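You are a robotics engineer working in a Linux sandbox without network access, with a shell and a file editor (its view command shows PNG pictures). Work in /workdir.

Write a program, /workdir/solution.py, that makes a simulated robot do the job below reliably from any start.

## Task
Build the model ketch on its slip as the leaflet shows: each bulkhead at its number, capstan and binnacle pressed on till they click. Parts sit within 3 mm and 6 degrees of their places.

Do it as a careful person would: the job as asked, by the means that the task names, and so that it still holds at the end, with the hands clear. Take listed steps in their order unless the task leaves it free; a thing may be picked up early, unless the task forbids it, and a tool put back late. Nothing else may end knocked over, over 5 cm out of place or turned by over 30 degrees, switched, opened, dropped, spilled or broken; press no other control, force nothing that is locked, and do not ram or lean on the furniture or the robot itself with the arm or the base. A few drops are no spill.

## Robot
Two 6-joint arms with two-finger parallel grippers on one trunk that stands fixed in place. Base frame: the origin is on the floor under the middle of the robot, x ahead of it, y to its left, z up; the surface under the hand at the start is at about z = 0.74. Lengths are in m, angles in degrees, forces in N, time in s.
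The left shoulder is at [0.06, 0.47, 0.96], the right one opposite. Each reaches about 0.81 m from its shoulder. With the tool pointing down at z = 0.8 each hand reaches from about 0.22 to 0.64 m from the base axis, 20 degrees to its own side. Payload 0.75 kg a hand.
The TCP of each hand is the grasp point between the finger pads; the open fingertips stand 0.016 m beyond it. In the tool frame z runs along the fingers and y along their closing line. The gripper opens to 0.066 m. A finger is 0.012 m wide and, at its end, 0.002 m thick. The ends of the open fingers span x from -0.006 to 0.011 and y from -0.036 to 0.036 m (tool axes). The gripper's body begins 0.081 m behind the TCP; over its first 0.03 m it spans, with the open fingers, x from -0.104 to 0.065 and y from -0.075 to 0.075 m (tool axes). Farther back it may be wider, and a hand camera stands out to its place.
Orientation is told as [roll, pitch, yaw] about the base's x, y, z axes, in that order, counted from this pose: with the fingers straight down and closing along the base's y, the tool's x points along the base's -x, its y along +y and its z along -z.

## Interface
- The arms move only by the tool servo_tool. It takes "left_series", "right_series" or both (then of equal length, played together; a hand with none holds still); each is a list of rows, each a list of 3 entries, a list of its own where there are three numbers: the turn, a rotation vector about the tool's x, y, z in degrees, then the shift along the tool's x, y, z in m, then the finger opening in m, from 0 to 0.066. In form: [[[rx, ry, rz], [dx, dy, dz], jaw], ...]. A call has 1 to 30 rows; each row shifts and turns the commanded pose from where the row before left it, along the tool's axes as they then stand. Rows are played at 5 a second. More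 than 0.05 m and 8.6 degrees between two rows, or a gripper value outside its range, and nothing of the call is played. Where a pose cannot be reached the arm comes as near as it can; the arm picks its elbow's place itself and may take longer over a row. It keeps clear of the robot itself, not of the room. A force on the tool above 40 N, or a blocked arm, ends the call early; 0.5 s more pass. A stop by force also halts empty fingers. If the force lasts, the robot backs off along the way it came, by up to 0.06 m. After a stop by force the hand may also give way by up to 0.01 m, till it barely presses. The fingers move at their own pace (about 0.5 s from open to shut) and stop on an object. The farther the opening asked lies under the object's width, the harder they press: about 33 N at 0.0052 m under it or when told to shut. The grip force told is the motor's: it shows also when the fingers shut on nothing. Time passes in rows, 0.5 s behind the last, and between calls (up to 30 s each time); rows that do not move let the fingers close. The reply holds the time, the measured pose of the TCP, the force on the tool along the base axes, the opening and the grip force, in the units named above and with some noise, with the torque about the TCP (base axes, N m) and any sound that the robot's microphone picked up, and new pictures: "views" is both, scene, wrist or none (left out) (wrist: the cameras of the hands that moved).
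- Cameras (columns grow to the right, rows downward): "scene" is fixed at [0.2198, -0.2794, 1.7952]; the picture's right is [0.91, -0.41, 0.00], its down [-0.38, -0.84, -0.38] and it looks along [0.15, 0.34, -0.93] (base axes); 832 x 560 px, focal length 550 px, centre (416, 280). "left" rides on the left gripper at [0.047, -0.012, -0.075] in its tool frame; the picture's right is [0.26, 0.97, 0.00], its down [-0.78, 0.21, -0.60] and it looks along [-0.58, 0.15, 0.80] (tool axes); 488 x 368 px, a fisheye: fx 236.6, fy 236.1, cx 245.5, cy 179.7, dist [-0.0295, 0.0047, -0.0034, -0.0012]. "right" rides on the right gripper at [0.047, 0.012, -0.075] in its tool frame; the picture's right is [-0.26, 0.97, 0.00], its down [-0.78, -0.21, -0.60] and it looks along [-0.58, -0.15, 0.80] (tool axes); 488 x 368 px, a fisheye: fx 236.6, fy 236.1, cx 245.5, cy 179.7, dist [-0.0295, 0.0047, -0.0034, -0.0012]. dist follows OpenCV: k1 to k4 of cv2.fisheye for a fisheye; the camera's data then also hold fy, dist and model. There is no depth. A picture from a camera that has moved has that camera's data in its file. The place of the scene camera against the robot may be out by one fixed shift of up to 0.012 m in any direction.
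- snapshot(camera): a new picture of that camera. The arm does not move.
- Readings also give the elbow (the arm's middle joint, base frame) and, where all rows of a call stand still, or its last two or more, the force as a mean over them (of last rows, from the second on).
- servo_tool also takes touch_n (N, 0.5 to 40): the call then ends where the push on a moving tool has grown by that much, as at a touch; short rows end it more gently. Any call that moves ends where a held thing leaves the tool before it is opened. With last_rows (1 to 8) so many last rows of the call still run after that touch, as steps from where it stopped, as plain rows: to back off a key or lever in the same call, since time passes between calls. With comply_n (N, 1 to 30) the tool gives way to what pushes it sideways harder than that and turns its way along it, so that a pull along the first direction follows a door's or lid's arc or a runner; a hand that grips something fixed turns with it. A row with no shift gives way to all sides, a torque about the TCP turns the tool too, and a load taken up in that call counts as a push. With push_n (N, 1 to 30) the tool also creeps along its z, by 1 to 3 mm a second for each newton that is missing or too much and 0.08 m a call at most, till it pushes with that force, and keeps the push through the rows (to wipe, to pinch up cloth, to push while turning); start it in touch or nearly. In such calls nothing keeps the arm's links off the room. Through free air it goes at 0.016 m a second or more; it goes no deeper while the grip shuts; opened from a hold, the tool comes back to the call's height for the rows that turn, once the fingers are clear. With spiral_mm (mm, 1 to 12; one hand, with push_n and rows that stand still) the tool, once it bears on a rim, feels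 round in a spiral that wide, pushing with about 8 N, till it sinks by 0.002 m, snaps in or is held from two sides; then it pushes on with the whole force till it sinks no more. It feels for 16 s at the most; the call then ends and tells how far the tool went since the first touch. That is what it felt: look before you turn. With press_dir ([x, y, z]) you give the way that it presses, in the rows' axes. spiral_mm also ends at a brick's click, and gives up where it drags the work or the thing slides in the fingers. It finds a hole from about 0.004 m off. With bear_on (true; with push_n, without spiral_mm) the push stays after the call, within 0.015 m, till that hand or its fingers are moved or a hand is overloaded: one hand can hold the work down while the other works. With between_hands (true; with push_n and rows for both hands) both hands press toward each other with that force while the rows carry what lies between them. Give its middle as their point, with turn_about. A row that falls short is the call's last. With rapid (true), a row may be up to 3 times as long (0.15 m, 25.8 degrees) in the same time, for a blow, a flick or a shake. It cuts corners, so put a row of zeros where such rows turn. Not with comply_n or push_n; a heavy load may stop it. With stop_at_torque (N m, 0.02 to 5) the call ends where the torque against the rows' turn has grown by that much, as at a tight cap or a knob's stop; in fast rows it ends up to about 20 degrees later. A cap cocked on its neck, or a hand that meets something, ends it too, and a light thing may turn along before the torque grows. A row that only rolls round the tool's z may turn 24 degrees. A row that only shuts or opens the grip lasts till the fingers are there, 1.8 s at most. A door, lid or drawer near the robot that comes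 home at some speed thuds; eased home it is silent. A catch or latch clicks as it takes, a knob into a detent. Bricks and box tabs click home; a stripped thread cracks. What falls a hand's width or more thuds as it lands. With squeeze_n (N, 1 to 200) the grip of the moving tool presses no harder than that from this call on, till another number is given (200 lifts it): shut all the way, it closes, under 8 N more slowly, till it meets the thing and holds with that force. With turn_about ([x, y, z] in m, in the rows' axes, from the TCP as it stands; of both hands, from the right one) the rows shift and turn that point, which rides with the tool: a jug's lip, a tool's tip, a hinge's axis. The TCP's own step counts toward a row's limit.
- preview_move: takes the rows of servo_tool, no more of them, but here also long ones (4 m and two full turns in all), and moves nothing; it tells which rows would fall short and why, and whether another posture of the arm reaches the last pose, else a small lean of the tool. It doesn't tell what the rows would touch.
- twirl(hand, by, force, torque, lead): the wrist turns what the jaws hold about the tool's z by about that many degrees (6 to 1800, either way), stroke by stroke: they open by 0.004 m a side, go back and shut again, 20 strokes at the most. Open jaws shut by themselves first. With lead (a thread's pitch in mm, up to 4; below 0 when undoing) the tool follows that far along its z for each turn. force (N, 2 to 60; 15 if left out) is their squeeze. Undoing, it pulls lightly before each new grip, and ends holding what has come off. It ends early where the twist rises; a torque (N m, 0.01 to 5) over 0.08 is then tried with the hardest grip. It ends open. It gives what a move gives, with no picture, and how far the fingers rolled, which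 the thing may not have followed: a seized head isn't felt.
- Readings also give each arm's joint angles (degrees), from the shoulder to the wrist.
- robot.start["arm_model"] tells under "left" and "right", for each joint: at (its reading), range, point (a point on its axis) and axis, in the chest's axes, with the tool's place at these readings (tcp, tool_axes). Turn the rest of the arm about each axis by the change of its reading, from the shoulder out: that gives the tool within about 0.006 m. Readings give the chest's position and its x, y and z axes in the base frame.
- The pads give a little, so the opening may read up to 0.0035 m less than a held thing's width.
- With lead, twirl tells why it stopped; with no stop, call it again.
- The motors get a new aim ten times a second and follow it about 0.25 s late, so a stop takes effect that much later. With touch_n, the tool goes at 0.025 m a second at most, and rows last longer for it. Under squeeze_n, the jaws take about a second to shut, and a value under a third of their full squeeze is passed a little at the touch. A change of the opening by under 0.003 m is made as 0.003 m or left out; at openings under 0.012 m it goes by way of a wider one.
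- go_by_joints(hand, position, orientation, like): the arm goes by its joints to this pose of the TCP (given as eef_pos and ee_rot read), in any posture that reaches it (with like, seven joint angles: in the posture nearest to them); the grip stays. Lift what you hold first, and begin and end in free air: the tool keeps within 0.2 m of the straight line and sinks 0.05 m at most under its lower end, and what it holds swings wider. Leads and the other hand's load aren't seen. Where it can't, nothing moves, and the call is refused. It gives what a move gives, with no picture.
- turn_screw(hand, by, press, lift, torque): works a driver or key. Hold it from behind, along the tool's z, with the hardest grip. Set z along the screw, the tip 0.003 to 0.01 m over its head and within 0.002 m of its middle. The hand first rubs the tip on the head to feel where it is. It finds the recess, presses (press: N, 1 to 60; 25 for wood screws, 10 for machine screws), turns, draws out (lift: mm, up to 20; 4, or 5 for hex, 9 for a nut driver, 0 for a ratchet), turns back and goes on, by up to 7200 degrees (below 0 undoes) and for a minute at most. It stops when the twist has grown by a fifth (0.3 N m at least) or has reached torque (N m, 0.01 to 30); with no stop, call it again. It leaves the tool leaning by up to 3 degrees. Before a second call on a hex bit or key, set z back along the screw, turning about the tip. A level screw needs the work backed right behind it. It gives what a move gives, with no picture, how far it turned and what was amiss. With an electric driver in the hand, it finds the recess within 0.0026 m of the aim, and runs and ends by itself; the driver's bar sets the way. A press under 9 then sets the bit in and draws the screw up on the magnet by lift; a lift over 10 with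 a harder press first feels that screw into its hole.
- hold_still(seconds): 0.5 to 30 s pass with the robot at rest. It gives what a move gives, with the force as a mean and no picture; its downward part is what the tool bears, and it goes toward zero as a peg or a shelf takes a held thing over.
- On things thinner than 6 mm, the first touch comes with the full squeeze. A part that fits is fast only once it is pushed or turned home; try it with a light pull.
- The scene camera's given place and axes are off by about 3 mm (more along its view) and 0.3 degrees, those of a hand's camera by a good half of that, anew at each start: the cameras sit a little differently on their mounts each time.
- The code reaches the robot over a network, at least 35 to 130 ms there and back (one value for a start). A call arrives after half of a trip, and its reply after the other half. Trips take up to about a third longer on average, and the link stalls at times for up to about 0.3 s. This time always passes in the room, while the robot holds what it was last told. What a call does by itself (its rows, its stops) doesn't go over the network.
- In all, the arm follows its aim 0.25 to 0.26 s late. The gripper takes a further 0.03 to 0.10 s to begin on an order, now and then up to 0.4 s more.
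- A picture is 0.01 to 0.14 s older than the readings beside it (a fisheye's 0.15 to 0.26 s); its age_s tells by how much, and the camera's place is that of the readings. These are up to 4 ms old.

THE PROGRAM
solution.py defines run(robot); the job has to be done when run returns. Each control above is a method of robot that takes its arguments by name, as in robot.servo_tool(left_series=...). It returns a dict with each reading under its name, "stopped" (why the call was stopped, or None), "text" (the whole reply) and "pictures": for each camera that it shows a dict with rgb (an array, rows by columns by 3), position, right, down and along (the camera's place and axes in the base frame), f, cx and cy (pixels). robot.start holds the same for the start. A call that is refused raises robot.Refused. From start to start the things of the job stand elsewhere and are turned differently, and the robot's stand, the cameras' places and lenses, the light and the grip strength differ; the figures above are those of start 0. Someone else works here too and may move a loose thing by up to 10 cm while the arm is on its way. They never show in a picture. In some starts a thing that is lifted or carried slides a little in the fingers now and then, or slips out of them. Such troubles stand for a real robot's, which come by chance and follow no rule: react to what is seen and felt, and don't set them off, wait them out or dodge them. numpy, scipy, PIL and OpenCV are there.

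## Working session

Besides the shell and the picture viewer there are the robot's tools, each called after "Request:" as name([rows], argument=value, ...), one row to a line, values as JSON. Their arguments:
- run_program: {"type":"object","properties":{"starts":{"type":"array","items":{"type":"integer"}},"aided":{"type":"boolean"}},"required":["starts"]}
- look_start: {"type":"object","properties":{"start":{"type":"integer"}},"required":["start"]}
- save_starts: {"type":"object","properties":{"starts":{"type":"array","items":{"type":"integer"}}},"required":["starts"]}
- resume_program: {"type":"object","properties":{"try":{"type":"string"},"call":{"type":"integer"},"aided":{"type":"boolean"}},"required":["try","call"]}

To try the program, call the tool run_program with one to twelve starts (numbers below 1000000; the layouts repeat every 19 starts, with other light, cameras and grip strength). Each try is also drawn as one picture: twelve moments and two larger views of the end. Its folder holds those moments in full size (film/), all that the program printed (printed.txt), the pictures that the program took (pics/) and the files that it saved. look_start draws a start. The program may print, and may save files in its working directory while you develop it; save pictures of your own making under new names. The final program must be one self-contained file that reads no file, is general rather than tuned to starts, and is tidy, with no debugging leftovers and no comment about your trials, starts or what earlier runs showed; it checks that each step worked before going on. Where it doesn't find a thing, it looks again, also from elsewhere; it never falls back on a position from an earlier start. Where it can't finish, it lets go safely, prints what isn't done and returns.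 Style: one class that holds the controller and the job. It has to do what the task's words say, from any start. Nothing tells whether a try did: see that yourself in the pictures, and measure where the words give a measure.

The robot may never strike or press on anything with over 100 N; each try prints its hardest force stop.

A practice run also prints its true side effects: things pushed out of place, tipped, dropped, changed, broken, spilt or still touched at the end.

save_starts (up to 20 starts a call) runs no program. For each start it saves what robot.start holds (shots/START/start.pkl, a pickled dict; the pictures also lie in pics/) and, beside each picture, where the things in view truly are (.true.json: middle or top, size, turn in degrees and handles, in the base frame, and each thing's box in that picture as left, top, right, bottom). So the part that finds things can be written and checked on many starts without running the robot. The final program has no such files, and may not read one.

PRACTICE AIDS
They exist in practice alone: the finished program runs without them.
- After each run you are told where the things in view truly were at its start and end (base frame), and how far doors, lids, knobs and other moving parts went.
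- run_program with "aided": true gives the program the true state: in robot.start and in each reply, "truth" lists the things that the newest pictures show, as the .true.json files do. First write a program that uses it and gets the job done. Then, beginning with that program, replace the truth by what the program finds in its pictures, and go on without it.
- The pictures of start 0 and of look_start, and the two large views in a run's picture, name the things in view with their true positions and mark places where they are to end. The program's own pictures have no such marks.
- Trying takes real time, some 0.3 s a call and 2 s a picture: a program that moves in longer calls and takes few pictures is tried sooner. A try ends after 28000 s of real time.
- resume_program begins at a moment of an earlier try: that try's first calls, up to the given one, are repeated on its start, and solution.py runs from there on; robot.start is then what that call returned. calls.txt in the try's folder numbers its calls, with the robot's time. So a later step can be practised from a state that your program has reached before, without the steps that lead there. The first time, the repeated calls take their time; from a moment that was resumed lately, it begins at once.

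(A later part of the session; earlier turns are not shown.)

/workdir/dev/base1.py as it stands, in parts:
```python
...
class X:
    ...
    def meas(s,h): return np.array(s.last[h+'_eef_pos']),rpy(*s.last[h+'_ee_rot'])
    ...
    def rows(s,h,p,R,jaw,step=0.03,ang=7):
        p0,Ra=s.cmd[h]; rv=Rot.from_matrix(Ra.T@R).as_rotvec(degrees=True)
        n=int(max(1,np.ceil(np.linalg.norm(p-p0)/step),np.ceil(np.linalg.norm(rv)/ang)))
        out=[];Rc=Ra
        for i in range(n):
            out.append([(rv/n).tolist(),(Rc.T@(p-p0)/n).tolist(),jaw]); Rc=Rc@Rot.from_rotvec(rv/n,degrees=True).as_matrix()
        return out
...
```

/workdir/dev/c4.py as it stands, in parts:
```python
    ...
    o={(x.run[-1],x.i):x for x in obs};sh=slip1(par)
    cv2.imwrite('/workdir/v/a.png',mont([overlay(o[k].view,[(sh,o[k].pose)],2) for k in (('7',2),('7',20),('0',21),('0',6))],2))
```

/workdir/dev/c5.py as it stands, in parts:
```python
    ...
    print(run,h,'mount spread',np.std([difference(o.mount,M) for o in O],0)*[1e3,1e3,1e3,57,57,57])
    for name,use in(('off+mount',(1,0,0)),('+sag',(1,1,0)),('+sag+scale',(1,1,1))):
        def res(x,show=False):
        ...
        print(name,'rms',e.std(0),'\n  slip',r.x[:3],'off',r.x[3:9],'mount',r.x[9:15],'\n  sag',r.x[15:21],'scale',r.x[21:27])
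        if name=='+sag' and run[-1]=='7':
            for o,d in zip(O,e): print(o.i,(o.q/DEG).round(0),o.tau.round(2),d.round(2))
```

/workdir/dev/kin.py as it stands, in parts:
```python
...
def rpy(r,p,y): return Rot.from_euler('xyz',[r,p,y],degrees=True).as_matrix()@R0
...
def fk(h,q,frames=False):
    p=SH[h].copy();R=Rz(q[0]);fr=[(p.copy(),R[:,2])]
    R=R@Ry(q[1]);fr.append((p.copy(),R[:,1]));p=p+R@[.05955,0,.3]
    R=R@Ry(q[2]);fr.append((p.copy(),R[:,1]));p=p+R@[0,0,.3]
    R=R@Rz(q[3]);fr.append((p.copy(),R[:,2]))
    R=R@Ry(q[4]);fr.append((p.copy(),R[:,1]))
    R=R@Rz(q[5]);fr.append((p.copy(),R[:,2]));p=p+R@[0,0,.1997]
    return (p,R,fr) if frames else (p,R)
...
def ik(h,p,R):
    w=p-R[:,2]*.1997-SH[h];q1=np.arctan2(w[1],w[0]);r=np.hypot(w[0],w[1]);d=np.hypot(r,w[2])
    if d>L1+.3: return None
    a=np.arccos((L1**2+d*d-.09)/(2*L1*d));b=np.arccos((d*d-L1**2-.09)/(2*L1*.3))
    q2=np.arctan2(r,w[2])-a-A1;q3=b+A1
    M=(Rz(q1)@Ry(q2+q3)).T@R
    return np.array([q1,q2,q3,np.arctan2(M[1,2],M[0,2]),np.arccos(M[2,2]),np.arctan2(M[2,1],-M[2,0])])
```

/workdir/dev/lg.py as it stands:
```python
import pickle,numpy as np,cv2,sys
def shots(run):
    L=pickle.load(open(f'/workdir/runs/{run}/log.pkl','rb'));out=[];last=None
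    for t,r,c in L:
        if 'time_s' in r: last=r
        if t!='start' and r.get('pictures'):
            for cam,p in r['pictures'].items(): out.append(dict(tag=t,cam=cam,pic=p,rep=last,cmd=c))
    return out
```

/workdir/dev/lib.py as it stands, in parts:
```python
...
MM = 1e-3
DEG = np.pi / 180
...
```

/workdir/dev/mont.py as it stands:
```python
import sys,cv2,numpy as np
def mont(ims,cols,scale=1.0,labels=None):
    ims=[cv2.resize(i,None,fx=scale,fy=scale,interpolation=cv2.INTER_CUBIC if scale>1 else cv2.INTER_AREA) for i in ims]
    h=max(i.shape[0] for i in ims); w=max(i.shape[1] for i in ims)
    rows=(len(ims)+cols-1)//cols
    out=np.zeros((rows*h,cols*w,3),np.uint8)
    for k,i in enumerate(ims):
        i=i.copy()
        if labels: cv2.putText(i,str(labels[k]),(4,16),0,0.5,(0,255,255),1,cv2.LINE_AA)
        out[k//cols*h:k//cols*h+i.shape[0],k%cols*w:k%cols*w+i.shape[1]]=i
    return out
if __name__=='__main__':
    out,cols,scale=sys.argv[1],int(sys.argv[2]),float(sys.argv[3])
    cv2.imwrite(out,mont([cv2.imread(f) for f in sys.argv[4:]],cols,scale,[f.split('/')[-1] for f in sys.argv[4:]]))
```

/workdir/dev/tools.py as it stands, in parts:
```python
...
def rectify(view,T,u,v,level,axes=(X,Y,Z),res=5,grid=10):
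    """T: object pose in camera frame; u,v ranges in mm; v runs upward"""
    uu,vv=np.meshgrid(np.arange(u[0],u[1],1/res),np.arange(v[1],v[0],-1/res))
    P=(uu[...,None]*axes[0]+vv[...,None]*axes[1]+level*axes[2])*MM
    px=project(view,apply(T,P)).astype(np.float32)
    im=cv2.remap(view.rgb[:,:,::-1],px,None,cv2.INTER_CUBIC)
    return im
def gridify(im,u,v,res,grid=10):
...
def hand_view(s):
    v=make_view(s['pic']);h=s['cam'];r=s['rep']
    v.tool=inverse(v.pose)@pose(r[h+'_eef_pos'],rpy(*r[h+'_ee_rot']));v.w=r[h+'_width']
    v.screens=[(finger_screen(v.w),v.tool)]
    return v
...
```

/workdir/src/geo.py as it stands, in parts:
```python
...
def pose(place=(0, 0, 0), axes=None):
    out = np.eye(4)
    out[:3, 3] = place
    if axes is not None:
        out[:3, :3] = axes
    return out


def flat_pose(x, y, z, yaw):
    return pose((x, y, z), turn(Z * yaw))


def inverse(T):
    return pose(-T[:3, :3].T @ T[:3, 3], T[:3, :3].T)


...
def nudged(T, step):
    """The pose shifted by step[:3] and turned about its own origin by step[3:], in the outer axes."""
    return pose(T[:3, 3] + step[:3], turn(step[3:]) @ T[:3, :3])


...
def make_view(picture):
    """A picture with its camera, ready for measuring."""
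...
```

```bash
cd /workdir/dev; sed -i "s/if name=='+sag' and run\[-1\]=='7'/if name=='off+mount' and run[-1]=='0'/; s/,('+sag',(1,1,0)),('+sag+scale',(1,1,1)))/,)/" c5.py; python c5.py; python - <<'E'
import pickle
d=pickle.load(open('/workdir/shots/0/start.pkl','rb'))
print(d['arm_model']); print({k:v for k,v in d['pictures']['left'].items() if k!='rgb'}); print([k for k in d])
E
```

```text
005_start7 left mount spread [0.395 0.509 0.148 0.046 0.038 0.026]
off+mount rms [0.379 0.483 0.373 0.073 0.076 0.096] 
  slip [ 0.714 -0.909  0.806] off [ 1.94  -0.824  0.262 -4.808  0.376  2.711] mount [0.92  0.256 1.525 0.176 0.021 0.124] 
  sag [0. 0. 0. 0. 0. 0.] scale [0. 0. 0. 0. 0. 0.]
005_start0 left mount spread [0.205 0.184 0.151 0.041 0.041 0.021]
off+mount rms [1.669 0.849 2.053 0.254 0.984 0.333] 
  slip [-0.69   0.455  0.569] off [0.276 0.225 0.193 1.745 0.382 2.079] mount [-0.625 -3.845 -5.635  0.547  0.874  0.497] 
  sag [0. 0. 0. 0. 0. 0.] scale [0. 0. 0. 0. 0. 0.]
1 [-33.  26. 110.  57.  22. -83.] [ 0.    5.93  2.48 -0.13  0.05 -0.  ] [-0.1  -0.9   0.71  0.25  0.66  0.07]
2 [-42.  32.  99.  49.  31. -81.] [ 0.    6.56  2.63 -0.18  0.05  0.  ] [ 0.86 -0.52  1.18  0.24  1.02  0.08]
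3 [-48.  41.  82.  42.  40. -78.] [ 0.    7.39  2.86 -0.22  0.07 -0.  ] [-0.31 -0.14  0.09  0.24  0.31  0.1 ]
4 [-51.  47.  71.  36.  41. -65.] [ 0.    7.9   3.04 -0.21  0.15 -0.  ] [ 1.93  0.23  1.3  -0.15  1.02 -0.04]
5 [-55.  59.  47.  32.  52. -60.] [ 0.    8.64  3.26 -0.24  0.17  0.  ] [-2.16 -0.5  -1.38 -0.24 -1.32  0.42]
6 [ -36.   30.  117.  115.   32. -142.] [ 0.    5.87  2.11 -0.16 -0.39  0.  ] [-2.03 -0.56 -1.29  0.24 -0.21 -0.12]
7 [ -45.   34.  105.   97.   35. -128.] [ 0.    6.48  2.41 -0.23 -0.3   0.  ] [-2.59 -0.17 -3.1   0.09 -1.32  0.02]
8 [ -51.   42.   89.   81.   41. -114.] [ 0.    7.29  2.69 -0.3  -0.21  0.  ] [-1.6   0.19 -2.65  0.06 -1.14 -0.12]
9 [ -54.   47.   79.   79.   36. -105.] [ 0.    7.74  2.89 -0.28 -0.14  0.  ] [-0.41 -1.01 -1.38 -0.03 -0.53  0.18]
10 [-58.  56.  60.  67.  42. -92.] [ 0.    8.42  3.14 -0.33 -0.02 -0.  ] [-1.4  -0.14 -1.68 -0.48 -1.12 -0.26]
11 [ -41.   30.  125.  120.   38. -152.] [ 0.    5.47  1.7  -0.14 -0.44 -0.  ] [ 0.64  0.95 -2.09  0.07 -0.91 -0.13]
12 [ -50.   34.  112.  101.   39. -138.] [ 0.    6.12  2.07 -0.21 -0.37 -0.  ] [ 2.05 -0.67  3.12  0.29  1.43  0.46]
13 [ -56.   41.   96.   86.   43. -124.] [ 0.    6.95  2.41 -0.28 -0.28 -0.  ] [ 2.4  -0.72  3.1   0.25  1.15  0.47]
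14 [ -58.   45.   88.   86.   38. -117.] [ 0.    7.39  2.64 -0.28 -0.23 -0.  ] [ 2.36  1.58  3.   -0.28  1.14 -0.55]
15 [ -61.   54.   70.   73.   42. -103.] [ 0.    8.1   2.92 -0.33 -0.12 -0.  ] [ 1.05  1.91  1.38 -0.43  0.19 -0.77]
005_start0 right mount spread [0.142 0.073 0.072 0.038 0.027 0.029]
off+mount rms [0.897 0.489 0.845 0.157 0.518 0.132] 
  slip [-0.082 -0.117  0.206] off [-0.451 -0.378  0.689  2.186 -1.53  -4.501] mount [ 1.866  1.438 -1.04  -0.067  0.103 -0.369] 
  sag [0. 0. 0. 0. 0. 0.] scale [0. 0. 0. 0. 0. 0.]
16 [ 48.  41.  81. -31.  30.  51.] [0.   7.52 2.97 0.13 0.22 0.  ] [-0.03  0.36 -0.82  0.05 -0.59 -0.1 ]
17 [ 52.  50.  64. -28.  39.  50.] [0.   8.18 3.17 0.17 0.22 0.  ] [-0.73  0.41  0.18 -0.15 -0.29 -0.09]
18 [ 55.  65.  34. -24.  54.  45.] [0.   8.95 3.38 0.2  0.24 0.  ] [ 1.46 -0.42  1.39  0.04  1.05 -0.14]
19 [ 49.  43.  91. -97.  24. 116.] [ 0.    7.34  2.69  0.17 -0.22  0.  ] [ 0.92 -0.83 -1.14  0.13 -0.27  0.25]
20 [ 53.  48.  76. -78.  27.  98.] [ 0.    7.92  3.01  0.22 -0.07  0.  ] [-1.04  0.52  0.48 -0.31  0.01  0.06]
21 [ 57.  58.  56. -62.  34.  81.] [0.   8.61 3.27 0.27 0.08 0.  ] [-0.5   0.07 -0.36  0.11  0.07  0.03]
{'left': {'at': [18.66, 11.26, 0.0, 83.46, -0.08, 86.05, 18.53], 'range': [[-175.0, 175.0], [-104.0, 70.0], [0.0, 0.0], [2.0, 178.0], [-175.0, 175.0], [-105.0, 126.0], [-175.0, 175.0]], 'point': [[0.06, 0.47, -0.048], [0.06, 0.47, 0.0], [0.06, 0.47, 0.0], [0.1709, 0.4326, 0.2826], [0.3597, 0.3688, 0.2661], [0.4541, 0.3369, 0.2579], [0.4528, 0.3375, 0.1532]], 'axis': [[0.0, 0.0, -1.0], [0.3199, 0.9474, 0.0], [0.0, 0.0, 0.0], [0.3199, 0.9474, 0.0], [-0.9442, 0.3189, 0.0823], [0.3201, 0.9474, 0.0014], [0.0123, -0.0057, 0.9999]], 'slides': [False, False, False, False, False, False, False], 'tcp': [0.4517, 0.338, 0.0582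], 'tool_axes': [[-0.9999, 0.0016, 0.0115], [0.0016, 1.0, 0.0057], [-0.0115, 0.0057, -0.9999]]}, 'right': {'at': [61.33, 22.72, 0.0, 60.17, -0.02, 97.9, 61.25], 'range': [[-175.0, 175.0], [-104.0, 70.0], [0.0, 0.0], [2.0, 178.0], [-175.0, 175.0], [-105.0, 126.0], [-175.0, 175.0]], 'point': [[0.06, -0.47, -0.0481], [0.06, -0.47, 0.0], [0.06, -0.47, 0.0], [0.142, -0.3201, 0.2537], [0.2372, -0.146, 0.2785], [0.2848, -0.059, 0.2908], [0.2841, -0.0602, 0.1861]], 'axis': [[0.0, 0.0, 1.0], [-0.8774, 0.4798, 0.0], [0.0, 0.0, 0.0], [-0.8774, 0.4798, 0.0], [0.4761, 0.8706, 0.1237], [-0.8773, 0.4799, -0.0003], [-0.0064, -0.0124, -0.9999]], 'slides': [False, False, False, False, False, False, False], 'tcp': [0.2836, -0.0614, 0.0911], 'tool_axes': [[-1.0, -0.0005, 0.0056], [-0.0006, 0.9999, -0.0123], [-0.0056, -0.0124, -0.9999]]}}
{'position': array([0.4059, 0.3246, 1.0937]), 'right': array([-0.2538,  0.9672,  0.0102]), 'down': array([0.7833, 0.1994, 0.5887]), 'along': array([ 0.5673,  0.1574, -0.8083]), 'f': 236.6, 'cx': 245.5, 'cy': 179.7, 'fy': 236.1, 'dist': array([-0.0295,  0.0047, -0.0034, -0.0012]), 'model': 'fisheye', 'age_s': 0.207}
['stopped', 'text', 'time_s', 'left_eef_pos', 'left_ee_rot', 'left_wrist_force', 'left_wrist_torque', 'left_width', 'left_grasp_force', 'left_joint angles', 'left_elbow', 'right_eef_pos', 'right_ee_rot', 'right_wrist_force', 'right_wrist_torque', 'right_width', 'right_grasp_force', 'right_joint angles', 'right_elbow', 'chest position', 'chest axes', 'pictures', 'arm_model']
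```

```bash
cd /workdir/dev; cat > c6.py <<'E'
from tools import *
from kin import *
import matplotlib; matplotlib.use('Agg'); import matplotlib.pyplot as plt
def torque(h,q):
    p,R,fr=fk(h,q,True)
    masses=[((fr[1][0]+fr[2][0])/2,0.8,2),((fr[2][0]*0.6+fr[3][0]*0.4),0.74,3),(fr[3][0]+R[:,2]*0.03,0.12,5),(p-R[:,2]*.11,0.65,6)]
    return np.array([sum(np.cross(c-o,[0,0,-9.81*m])@a for c,m,n in masses if j<n) for j,(o,a) in enumerate(fr)])
fig,ax=plt.subplots(3,6,figsize=(19,10))
for run,col in(('002_start0','r'),('005_start0','m'),('005_start7','b')):
    L=pickle.load(open(f'/workdir/runs/{run}/log.pkl','rb'))
    for h in('left','right'):
        prev=None;D=[]
        for t,r,c in L:
            if 'time_s' not in r: continue
            q=ik(h,np.array(r[h+'_eef_pos']),rpy(*r[h+'_ee_rot']));qc=ik(h,*c[h])
            if prev is not None and np.abs(qc-prevc).max()>1e-4 and qc[4]>0.3: D.append((q-prev,q-qc,torque(h,q)))
            prev=q;prevc=qc
        D=np.array(D)
        for j in range(6):
            m='o' if h=='left' else 'x'
            ax[0,j].plot(np.clip(D[:,0,j]/DEG,-10,10),np.clip(D[:,1,j]/DEG,-3,3),m,c=col,ms=4)
            for s,cc in((1,'g'),(-1,'k')):
                k=D[:,0,j]*s>1*DEG;ax[1,j].plot(D[k,2,j],np.clip(D[k,1,j]/DEG,-3,3),m,c=col if s>0 else dict(r='orange',m='y',b='c')[col],ms=4)
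S=shots('005_start7');h='left';d=pickle.load(open('/workdir/runs/005_start7/log.pkl','rb'))[0][1]
am=d['arm_model'][h];M=inverse(pose(np.array(am['tcp'])+[0,0,.96],np.array(am['tool_axes'])))@make_view(d['pictures'][h]).told
Q=np.array([ik(h,T[:3,3],T[:3,:3]) for T in [make_view(s['pic']).told@inverse(M) for s in S if s['cam']==h]])/DEG
for j in range(6):
    g=np.arange(0.04,0.2,0.00002);ax[2,j].plot(g,np.abs(np.exp(2j*np.pi*Q[:,j][:,None]/g).mean(0)))
plt.tight_layout();plt.savefig('/workdir/v/a.png',dpi=90)
print(M)
E
python c6.py
```

```text
Traceback (most recent call last):
  File "/workdir/dev/c6.py", line 3, in <module>
    import matplotlib; matplotlib.use('Agg'); import matplotlib.pyplot as plt
    ^^^^^^^^^^^^^^^^^
ModuleNotFoundError: No module named 'matplotlib'
```

View /workdir/v/a.png

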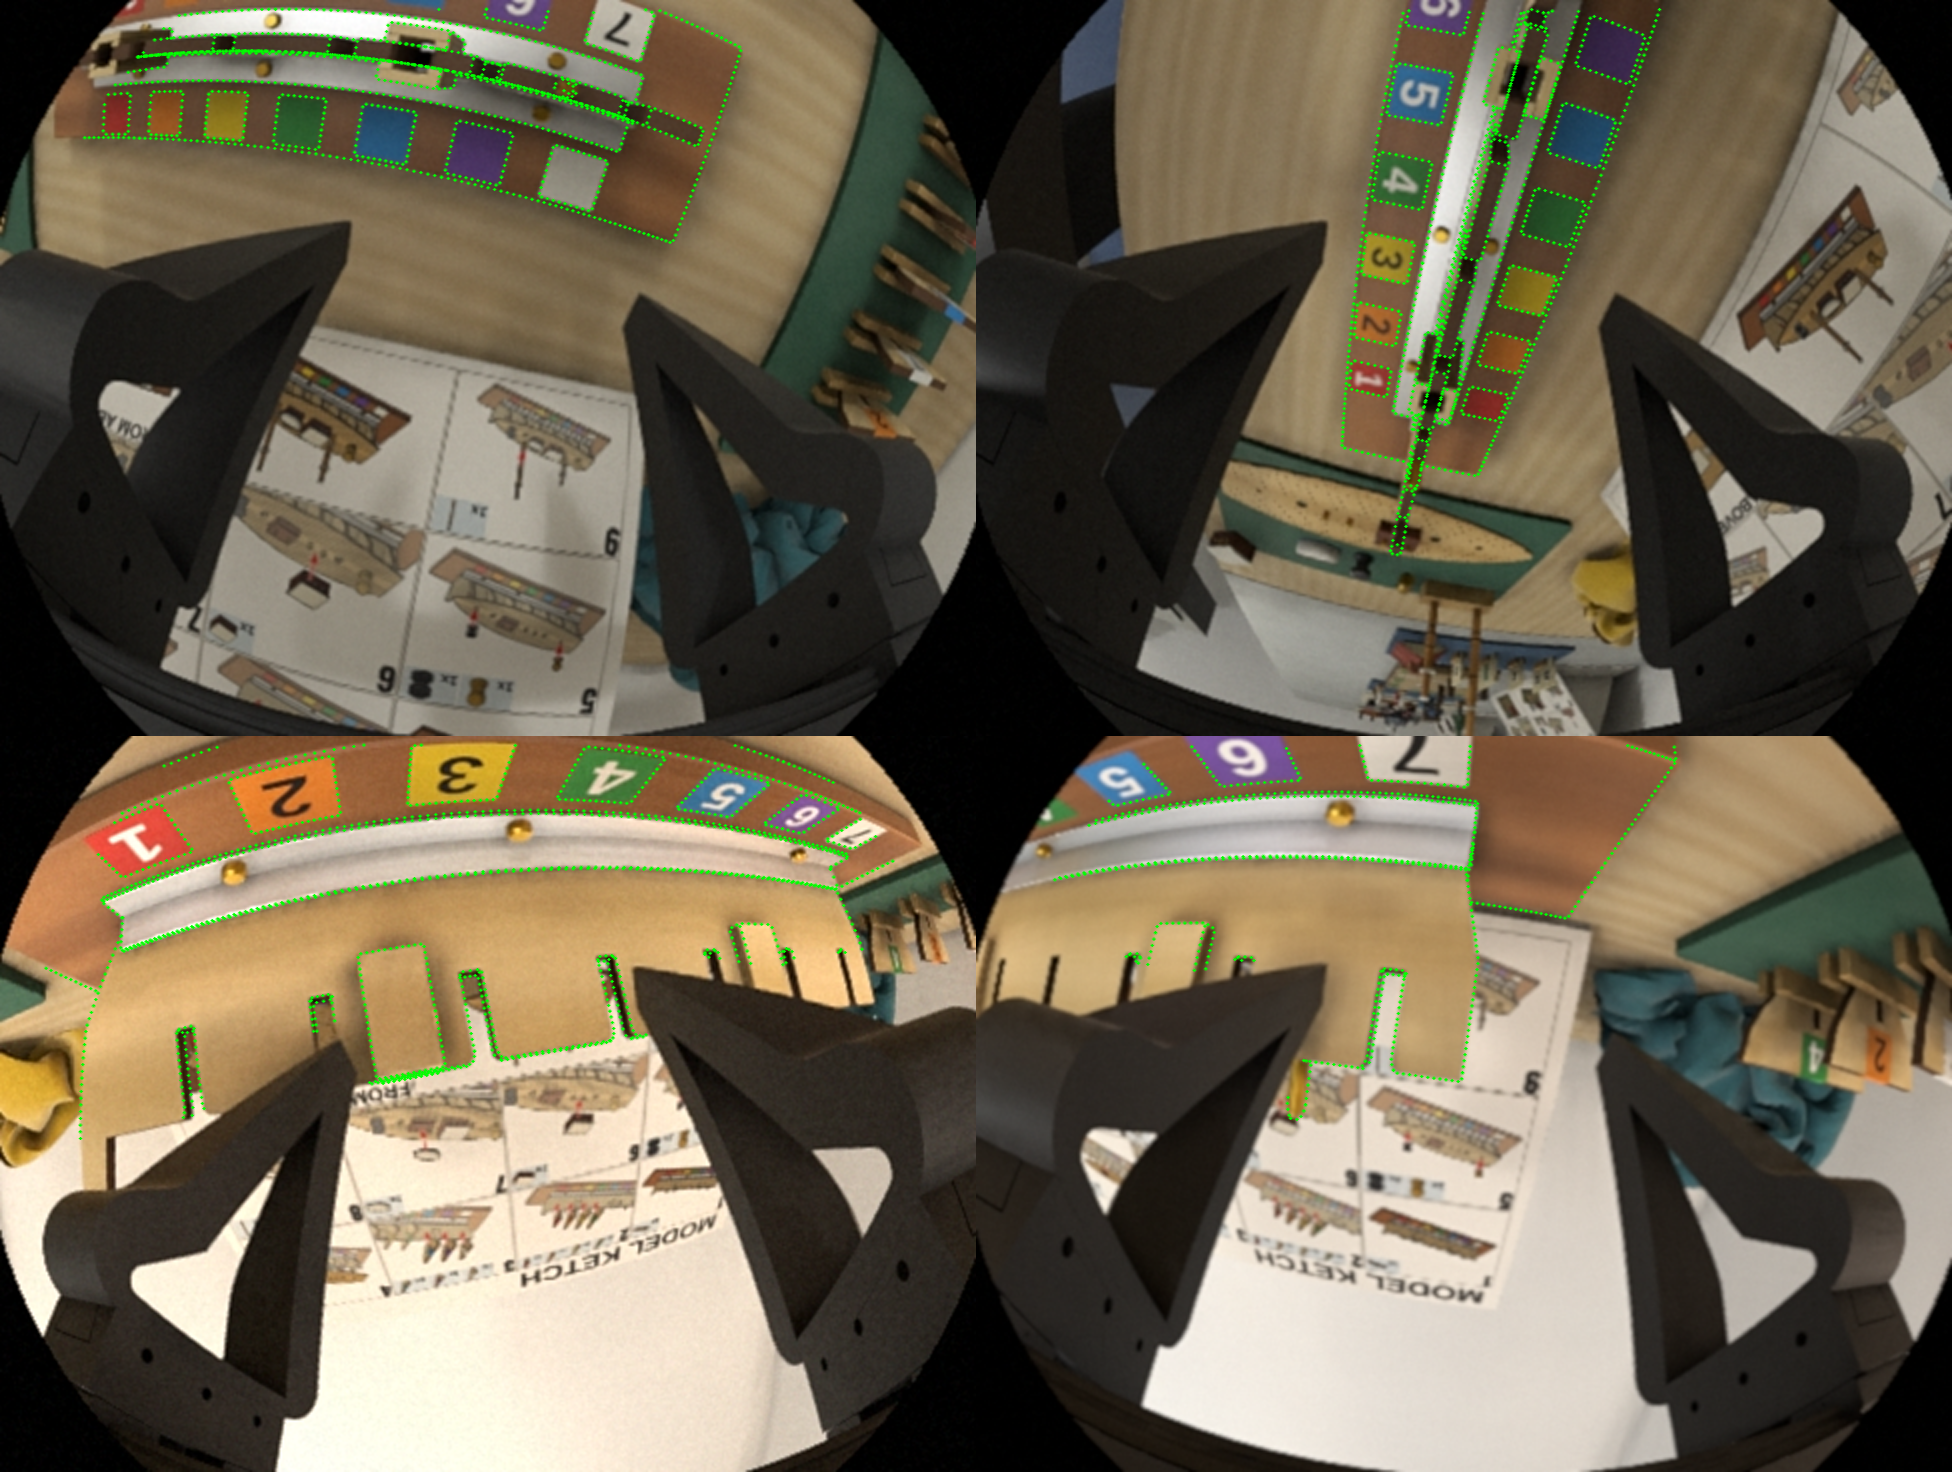

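```bash
cd /workdir/dev; cat > c6.py <<'E'
from tools import *
from kin import *
def torque(h,q):
    p,R,fr=fk(h,q,True)
    masses=[((fr[1][0]+fr[2][0])/2,0.8,2),((fr[2][0]*0.6+fr[3][0]*0.4),0.74,3),(fr[3][0]+R[:,2]*0.03,0.12,5),(p-R[:,2]*.11,0.65,6)]
    return np.array([sum(np.cross(c-o,[0,0,-9.81*m])@a for c,m,n in masses if j<n) for j,(o,a) in enumerate(fr)])
for run,h in(('002_start0','left'),('002_start0','right'),('005_start0','left'),('005_start7','left'),('005_start7','right')):
    L=pickle.load(open(f'/workdir/runs/{run}/log.pkl','rb'))
    prev=None;D=[]
    for t,r,c in L:
        if 'time_s' not in r: continue
        q=ik(h,np.array(r[h+'_eef_pos']),rpy(*r[h+'_ee_rot']));qc=ik(h,*c[h])
        if prev is not None and np.abs(qc-prevc).max()>1e-4 and qc[4]>0.3 and np.abs(q-qc).max()<3*DEG: D.append((q-prev,q-qc,torque(h,q)))
        prev=q;prevc=qc
    D=np.array(D);print(run,h)
    for j in range(6):
        line=''
        for s in(1,-1):
            k=D[:,0,j]*s>3*DEG
            if k.sum()>2:
                y=D[k,1,j]/DEG;t=D[k,2,j];c=np.polyfit(t,y,1) if t.std()>.05 else (0,y.mean())
                line+=' | %+d n%2d lag %+.2f sd %.2f tau %.1f slope %+.2f sd %.2f'%(s,k.sum(),y.mean(),y.std(),t.mean(),c[0],(y-np.polyval(c,t)).std())
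        print('  j%d'%(j+1),line)
S=shots('005_start7');h='left';d=pickle.load(open('/workdir/runs/005_start7/log.pkl','rb'))[0][1]
am=d['arm_model'][h];M=inverse(pose(np.array(am['tcp'])+[0,0,.96],np.array(am['tool_axes'])))@make_view(d['pictures'][h]).told
Q=np.array([ik(h,T[:3,3],T[:3,:3]) for T in [make_view(s['pic']).told@inverse(M) for s in S if s['cam']==h]])/DEG
for j in range(6):
    g=np.arange(0.04,0.2,0.00002);a=np.abs(np.exp(2j*np.pi*Q[:,j][:,None]/g).mean(0));print(j,g[a.argmax()],a.max(),a[np.abs(g-360/4096).argmin()])
print(M)
E
python c6.py
```

```text
Traceback (most recent call last):
  File "/workdir/dev/c6.py", line 13, in <module>
    if prev is not None and np.abs(qc-prevc).max()>1e-4 and qc[4]>0.3 and np.abs(q-qc).max()<3*DEG: D.append((q-prev,q-qc,torque(h,q)))
                                   ~~^~~~~~
TypeError: unsupported operand type(s) for -: 'NoneType' and 'float'
```

```bash
cd /workdir/dev; sed -i 's/        if prev is not None and np.abs(qc-prevc)/        if q is None or qc is None: continue\n        if prev is not None and np.abs(qc-prevc)/' c6.py; python c6.py
```

```text
002_start0 left
  j1 
  j2 
  j3 
  j4 
  j5 
  j6 
002_start0 right
  j1  | -1 n 6 lag +0.07 sd 0.35 tau 0.0 slope +0.00 sd 0.35
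  j2  | +1 n 3 lag -0.82 sd 0.19 tau 6.7 slope +0.08 sd 0.18 | -1 n 4 lag +1.08 sd 0.25 tau 4.0 slope +0.17 sd 0.14
  j3  | +1 n 4 lag -0.32 sd 0.27 tau 2.5 slope +0.10 sd 0.26 | -1 n 4 lag +0.43 sd 0.21 tau 2.9 slope +0.50 sd 0.17
  j4 
  j5  | +1 n 3 lag -0.08 sd 0.14 tau 0.0 slope +0.00 sd 0.14 | -1 n 6 lag +0.11 sd 0.31 tau -0.0 slope +0.00 sd 0.31
  j6  | -1 n 6 lag -0.28 sd 0.36 tau 0.0 slope +0.00 sd 0.36
005_start0 left
  j1  | +1 n 4 lag -0.14 sd 0.13 tau 0.0 slope +0.00 sd 0.13 | -1 n10 lag +0.19 sd 0.16 tau 0.0 slope +0.00 sd 0.16
  j2  | +1 n13 lag -0.46 sd 0.23 tau 7.4 slope +0.25 sd 0.13 | -1 n 4 lag +1.11 sd 0.34 tau 5.0 slope +0.19 sd 0.10
  j3  | +1 n 5 lag -0.30 sd 0.47 tau 2.5 slope +0.42 sd 0.41 | -1 n13 lag +0.56 sd 0.29 tau 2.8 slope +0.08 sd 0.29
  j4  | +1 n 3 lag -0.30 sd 0.45 tau -0.1 slope +0.00 sd 0.45 | -1 n11 lag +0.65 sd 0.35 tau -0.2 slope -1.07 sd 0.34
  j5  | +1 n 9 lag -0.04 sd 0.30 tau -0.1 slope +0.22 sd 0.30 | -1 n 6 lag +0.29 sd 0.34 tau -0.2 slope +1.12 sd 0.27
  j6  | +1 n13 lag -0.33 sd 0.38 tau -0.0 slope +0.00 sd 0.38 | -1 n 4 lag +0.37 sd 0.51 tau -0.0 slope +0.00 sd 0.51
005_start7 left
  j1  | +1 n15 lag -0.14 sd 0.21 tau 0.0 slope +0.00 sd 0.21 | -1 n19 lag +0.09 sd 0.14 tau 0.0 slope +0.00 sd 0.14
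  j2  | +1 n23 lag -0.39 sd 0.36 tau 6.9 slope +0.12 sd 0.35 | -1 n14 lag +1.34 sd 0.34 tau 4.8 slope +0.21 sd 0.16
  j3  | +1 n15 lag -0.42 sd 0.24 tau 2.6 slope +0.06 sd 0.24 | -1 n24 lag +0.15 sd 0.67 tau 2.9 slope -1.31 sd 0.61
  j4  | +1 n 3 lag -0.49 sd 0.07 tau 0.0 slope +0.00 sd 0.07 | -1 n 3 lag +0.33 sd 0.08 tau 0.1 slope +0.00 sd 0.08
  j5  | +1 n21 lag -0.03 sd 0.36 tau 0.0 slope +0.00 sd 0.36 | -1 n16 lag +0.31 sd 0.31 tau 0.0 slope +0.00 sd 0.31
  j6  | +1 n16 lag +0.28 sd 0.53 tau 0.0 slope +0.00 sd 0.53 | -1 n19 lag +0.21 sd 0.37 tau 0.0 slope +0.00 sd 0.37
005_start7 right
  j1  | +1 n 4 lag +0.06 sd 0.59 tau 0.0 slope +0.00 sd 0.59 | -1 n12 lag +0.31 sd 0.37 tau 0.0 slope +0.00 sd 0.37
  j2  | +1 n15 lag -0.92 sd 0.35 tau 5.9 slope +0.11 sd 0.33 | -1 n 6 lag +0.74 sd 0.58 tau 4.1 slope +0.33 sd 0.33
  j3  | +1 n 9 lag -0.57 sd 0.35 tau 2.3 slope +0.28 sd 0.32 | -1 n11 lag +0.72 sd 0.45 tau 2.8 slope +0.82 sd 0.42
  j4 
  j5  | +1 n10 lag -0.36 sd 0.45 tau -0.0 slope -1.29 sd 0.43 | -1 n11 lag +0.15 sd 0.35 tau -0.1 slope -0.32 sd 0.35
  j6  | +1 n 6 lag -0.46 sd 0.37 tau 0.0 slope +0.00 sd 0.37 | -1 n16 lag +0.14 sd 0.53 tau -0.0 slope +0.00 sd 0.53
0 0.17967999999999432 0.6642413843235068 0.3133269234458293
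1 0.10569999999999732 0.4609237714946702 0.19226956551558694
2 0.14587999999999568 0.4746639913578353 0.18635131995677348
3 0.07645999999999852 0.4679385432529142 0.11845679263813363
4 0.04959999999999961 0.49282442481831407 0.03276041089998128
5 0.15957999999999514 0.467751145972295 0.1218925605232901
[[ 0.255 -0.786 -0.563  0.047]
 [ 0.967  0.206  0.152 -0.012]
 [-0.004 -0.583  0.812 -0.076]
 [ 0.     0.     0.     1.   ]]
```

```bash
cd /workdir/dev; cat > /tmp/a.py <<'E'
import sys; sys.path.insert(0,'/workdir/dev')
from tools import *
S=shots('005_start7')
ims=[S[i]['pic']['rgb'][::-1,::-1,::-1] for i in (27,28,29,31,34,36)]
cv2.imwrite('/workdir/v/a.png',mont(ims,3,1.3,(27,28,29,31,34,36)))
for t in json.load(open('/workdir/shots/7/pics/000_scene.true.json'))['things']: print(t['name'],t['centre'],t['size'],t['yaw'],t['tilt'])
E
python /tmp/a.py
```

```text
keel building slip [0.418, 0.085, 0.791] [0.38, 0.1, 0.102] -89.0 0
bulkhead [0.375, 0.441, 0.773] [0.006, 0.05, 0.05] 4.0 0
bulkhead [0.507, 0.45, 0.773] [0.006, 0.08, 0.05] 4.0 0
bulkhead [0.287, 0.434, 0.773] [0.006, 0.098, 0.05] 4.0 0
bulkhead [0.551, 0.453, 0.773] [0.006, 0.106, 0.05] 4.0 0
bulkhead [0.419, 0.444, 0.773] [0.006, 0.102, 0.05] 4.0 0
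bulkhead [0.331, 0.437, 0.773] [0.006, 0.09, 0.05] 4.0 0
bulkhead [0.463, 0.447, 0.773] [0.006, 0.07, 0.05] 4.0 0
ship deck [0.408, -0.215, 0.76] [0.304, 0.106, 0.024] -3.0 0
ship cabin [0.248, -0.35, 0.761] [0.045, 0.041, 0.026] 36.0 0
dinghy [0.354, -0.297, 0.756] [0.047, 0.025, 0.016] -179.0 0
short mast [0.488, -0.336, 0.816] [0.017, 0.017, 0.136] -93.0 0
tall mast [0.538, -0.339, 0.841] [0.017, 0.017, 0.186] -93.0 0
capstan [0.402, -0.297, 0.761] [0.022, 0.022, 0.026] -93.0 0
binnacle [0.453, -0.331, 0.757] [0.018, 0.018, 0.032] -89.0 90
ship fittings board [0.407, -0.263, 0.755] [0.22, 0.33, 0.03] -93.0 0
```

View /workdir/v/a.png

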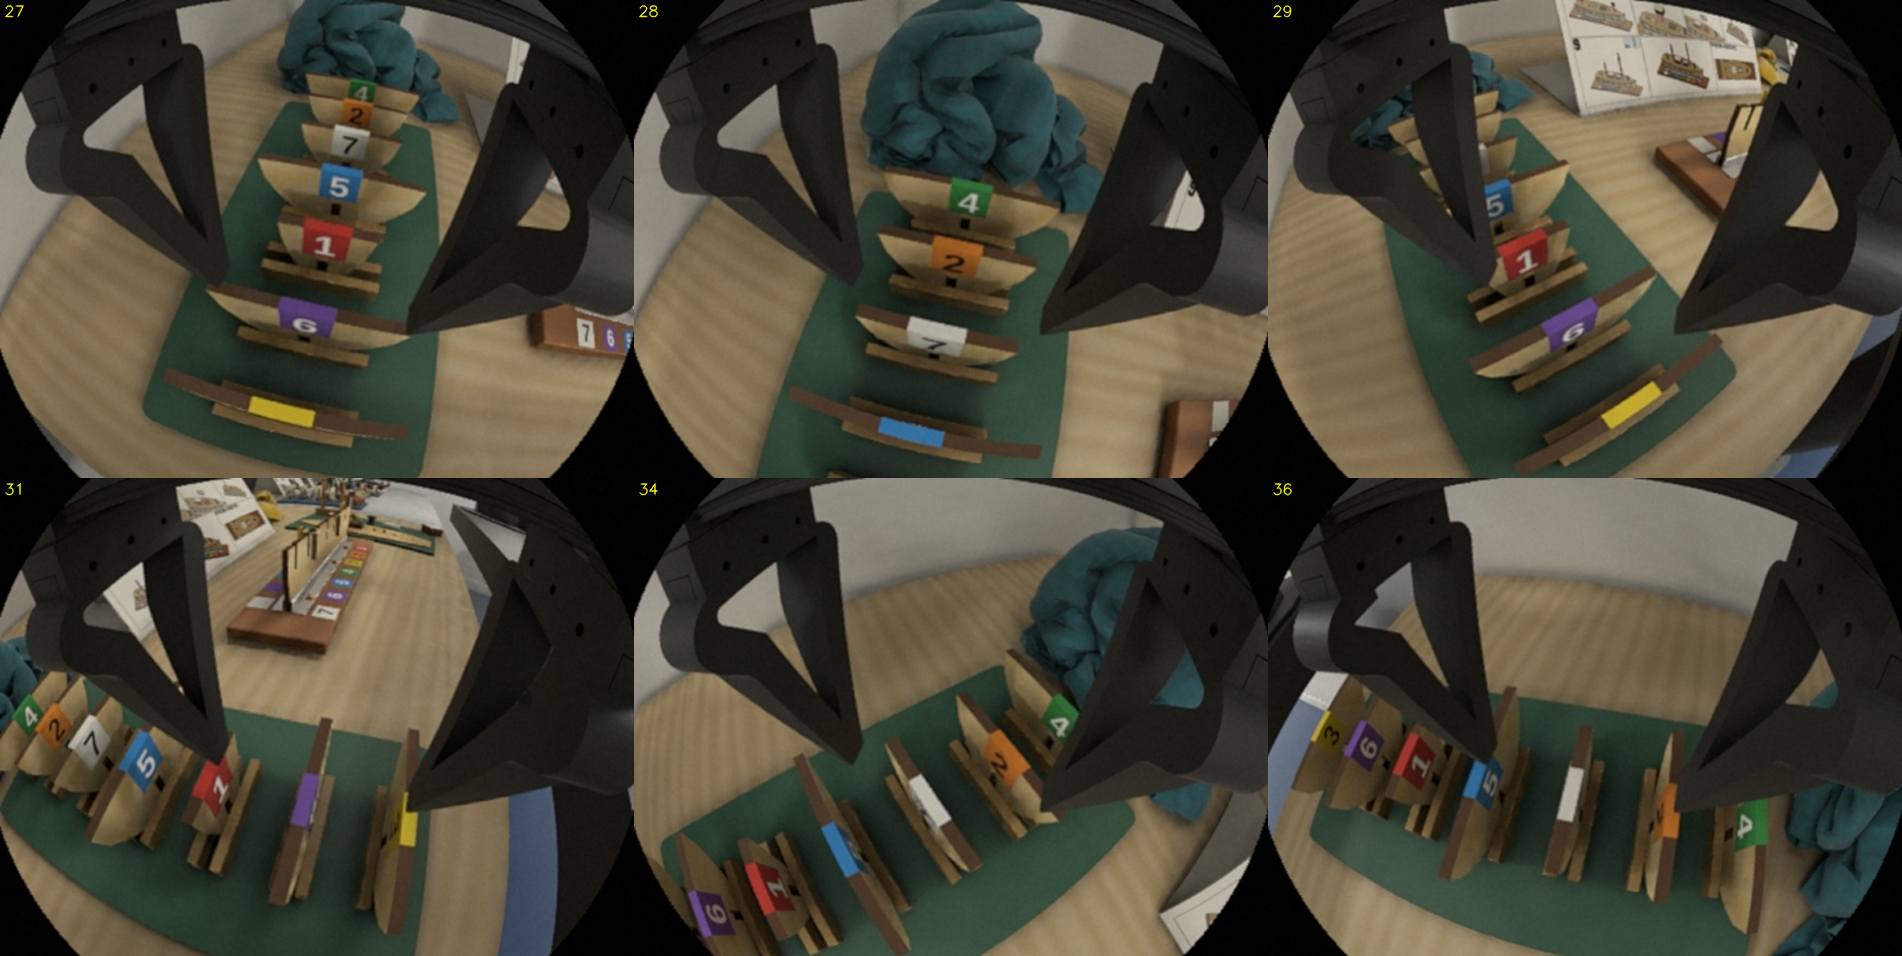

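```bash
cd /workdir/dev; cat >> tools.py <<'E'
CAL={('005_start7','left'):([1.94,-0.824,0.262,-4.808,0.376,2.711],[0.92,0.256,1.525,0.176,0.021,0.124])}
def calibrated(run,s):
    v=hand_view(s);h=s['cam'];d=pickle.load(open(f'/workdir/runs/{run}/log.pkl','rb'))[0][1];am=d['arm_model'][h]
    M=inverse(pose(np.array(am['tcp'])+[0,0,.96],np.array(am['tool_axes'])))@make_view(d['pictures'][h]).told
    t=v.told@inverse(M);v.q=ik(h,t[:3,3],t[:3,:3]);v.M=M
    if (run,h) in CAL:
        o,m=map(np.array,CAL[run,h]);v.pose=pose(*fk(h,v.q+o*DEG))@nudged(M,np.r_[m[:3]*MM,m[3:]*DEG])
    return v
E
cat > /tmp/a.py <<'E'
import sys; sys.path.insert(0,'/workdir/dev')
from tools import *
S=shots('005_start7')
B={1:(.375,.441),2:(.507,.45),3:(.287,.434),4:(.551,.453),5:(.419,.444),6:(.331,.437),7:(.463,.447)}
ims=[]
for k,i in((5,27),(4,28),(2,28),(1,27),(7,27),(5,29)):
    v=calibrated('005_start7',S[i]);T=inverse(v.pose)@flat_pose(*B[k],.748,4*DEG)
    ims.append(gridify(rectify(v,T,(-60,60),(-10,60),2.5,axes=(-Y,Z,-X),res=5),(-60,60),(-10,60),5))
cv2.imwrite('/workdir/v/a.png',mont(ims,3))
E
python /tmp/a.py
```

```text
(no output)
```

View /workdir/v/a.png

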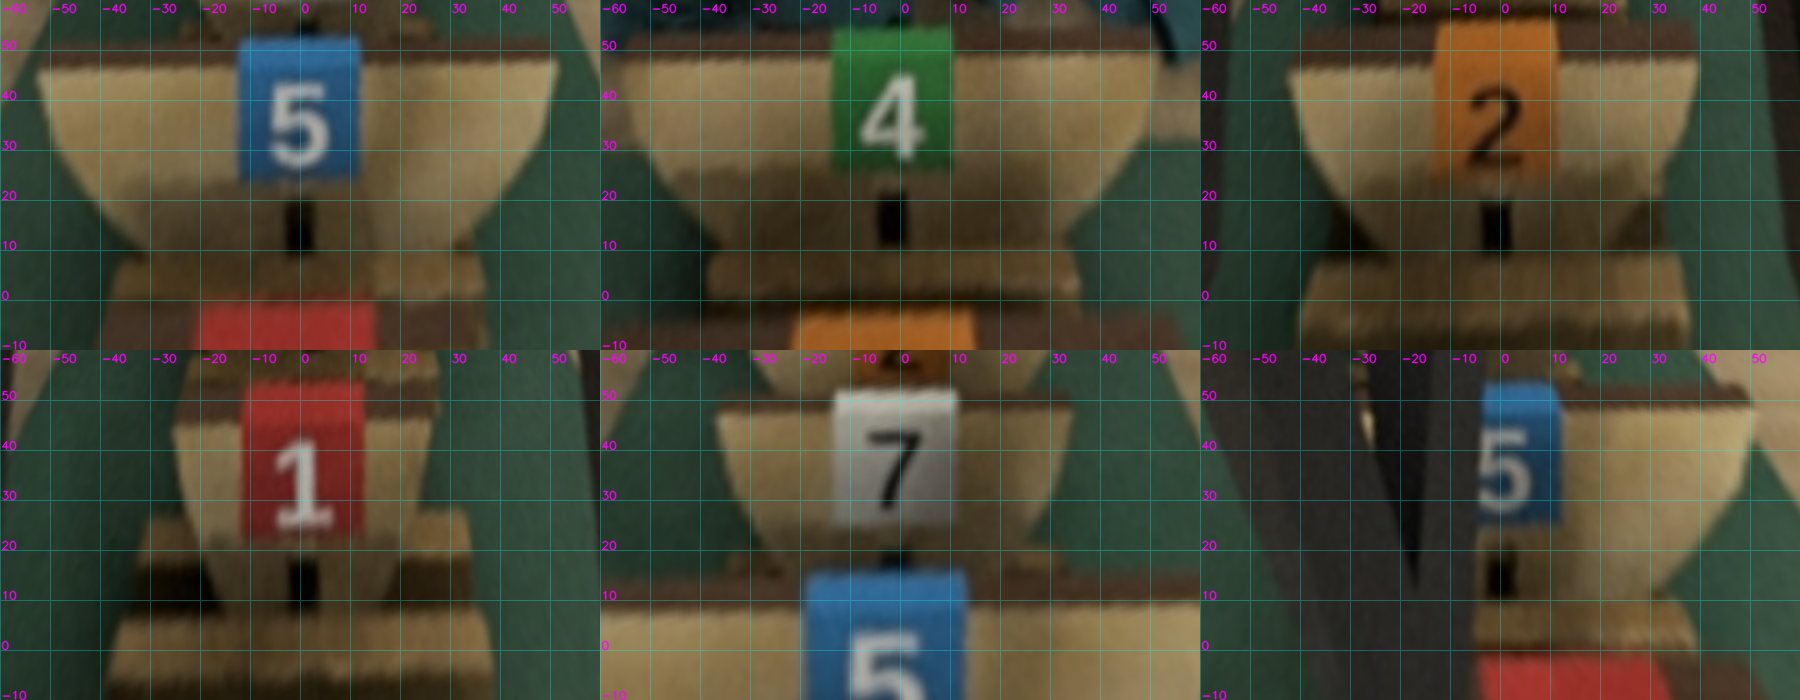

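```bash
cd /workdir; cat > dev/e6.py <<'E'
def run(robot):
    x=X(robot);rng=np.random.default_rng(1);D=[]
    for h,sg in(('right',-1),('left',1)):
        for p,e in(([0.36,sg*0.40,0.93],(0,0,0)),([0.42,sg*0.05,0.95],(0,-35,0)),([0.6,sg*0.4,0.96],(0,-10,sg*60))):
            r=robot.go_by_joints(hand=h,position=p,orientation=list(e));x.last=r
            if h=='right' and e==(0,0,0): print(r['text'])
            x.cmd[h]=(np.array(p),rpy(*e));q0=ik(h,*x.cmd[h]);q=q0.copy()
            D.append((h,q.copy(),ik(h,*x.meas(h)),r['time_s'],r[h+'_wrist_force']))
            for i in range(24):
                if i%6==5: d=np.zeros(6)
                else: d=(rng.normal(size=6)*np.array([.5,1.5,1.2,1,1,1])*(1 if i%2 else .35))*np.pi/180-(q-q0)*0.2
                q=q+d;P,R=fk(h,q)
                r=robot.servo_tool(**{h+'_series':x.rows(h,P,R,0.066)});x.last=r;x.cmd[h]=(P,R)
                D.append((h,q.copy(),ik(h,*x.meas(h)),r['time_s'],r[h+'_wrist_force']))
        robot.go_by_joints(hand=h,position=[0.3,sg*0.45,1.0],orientation=[0,0,0])
    pickle.dump(D,open('band.pkl','wb'))
E
cat dev/base1.py dev/e6.py > solution.py
```

```text
(no output)
```

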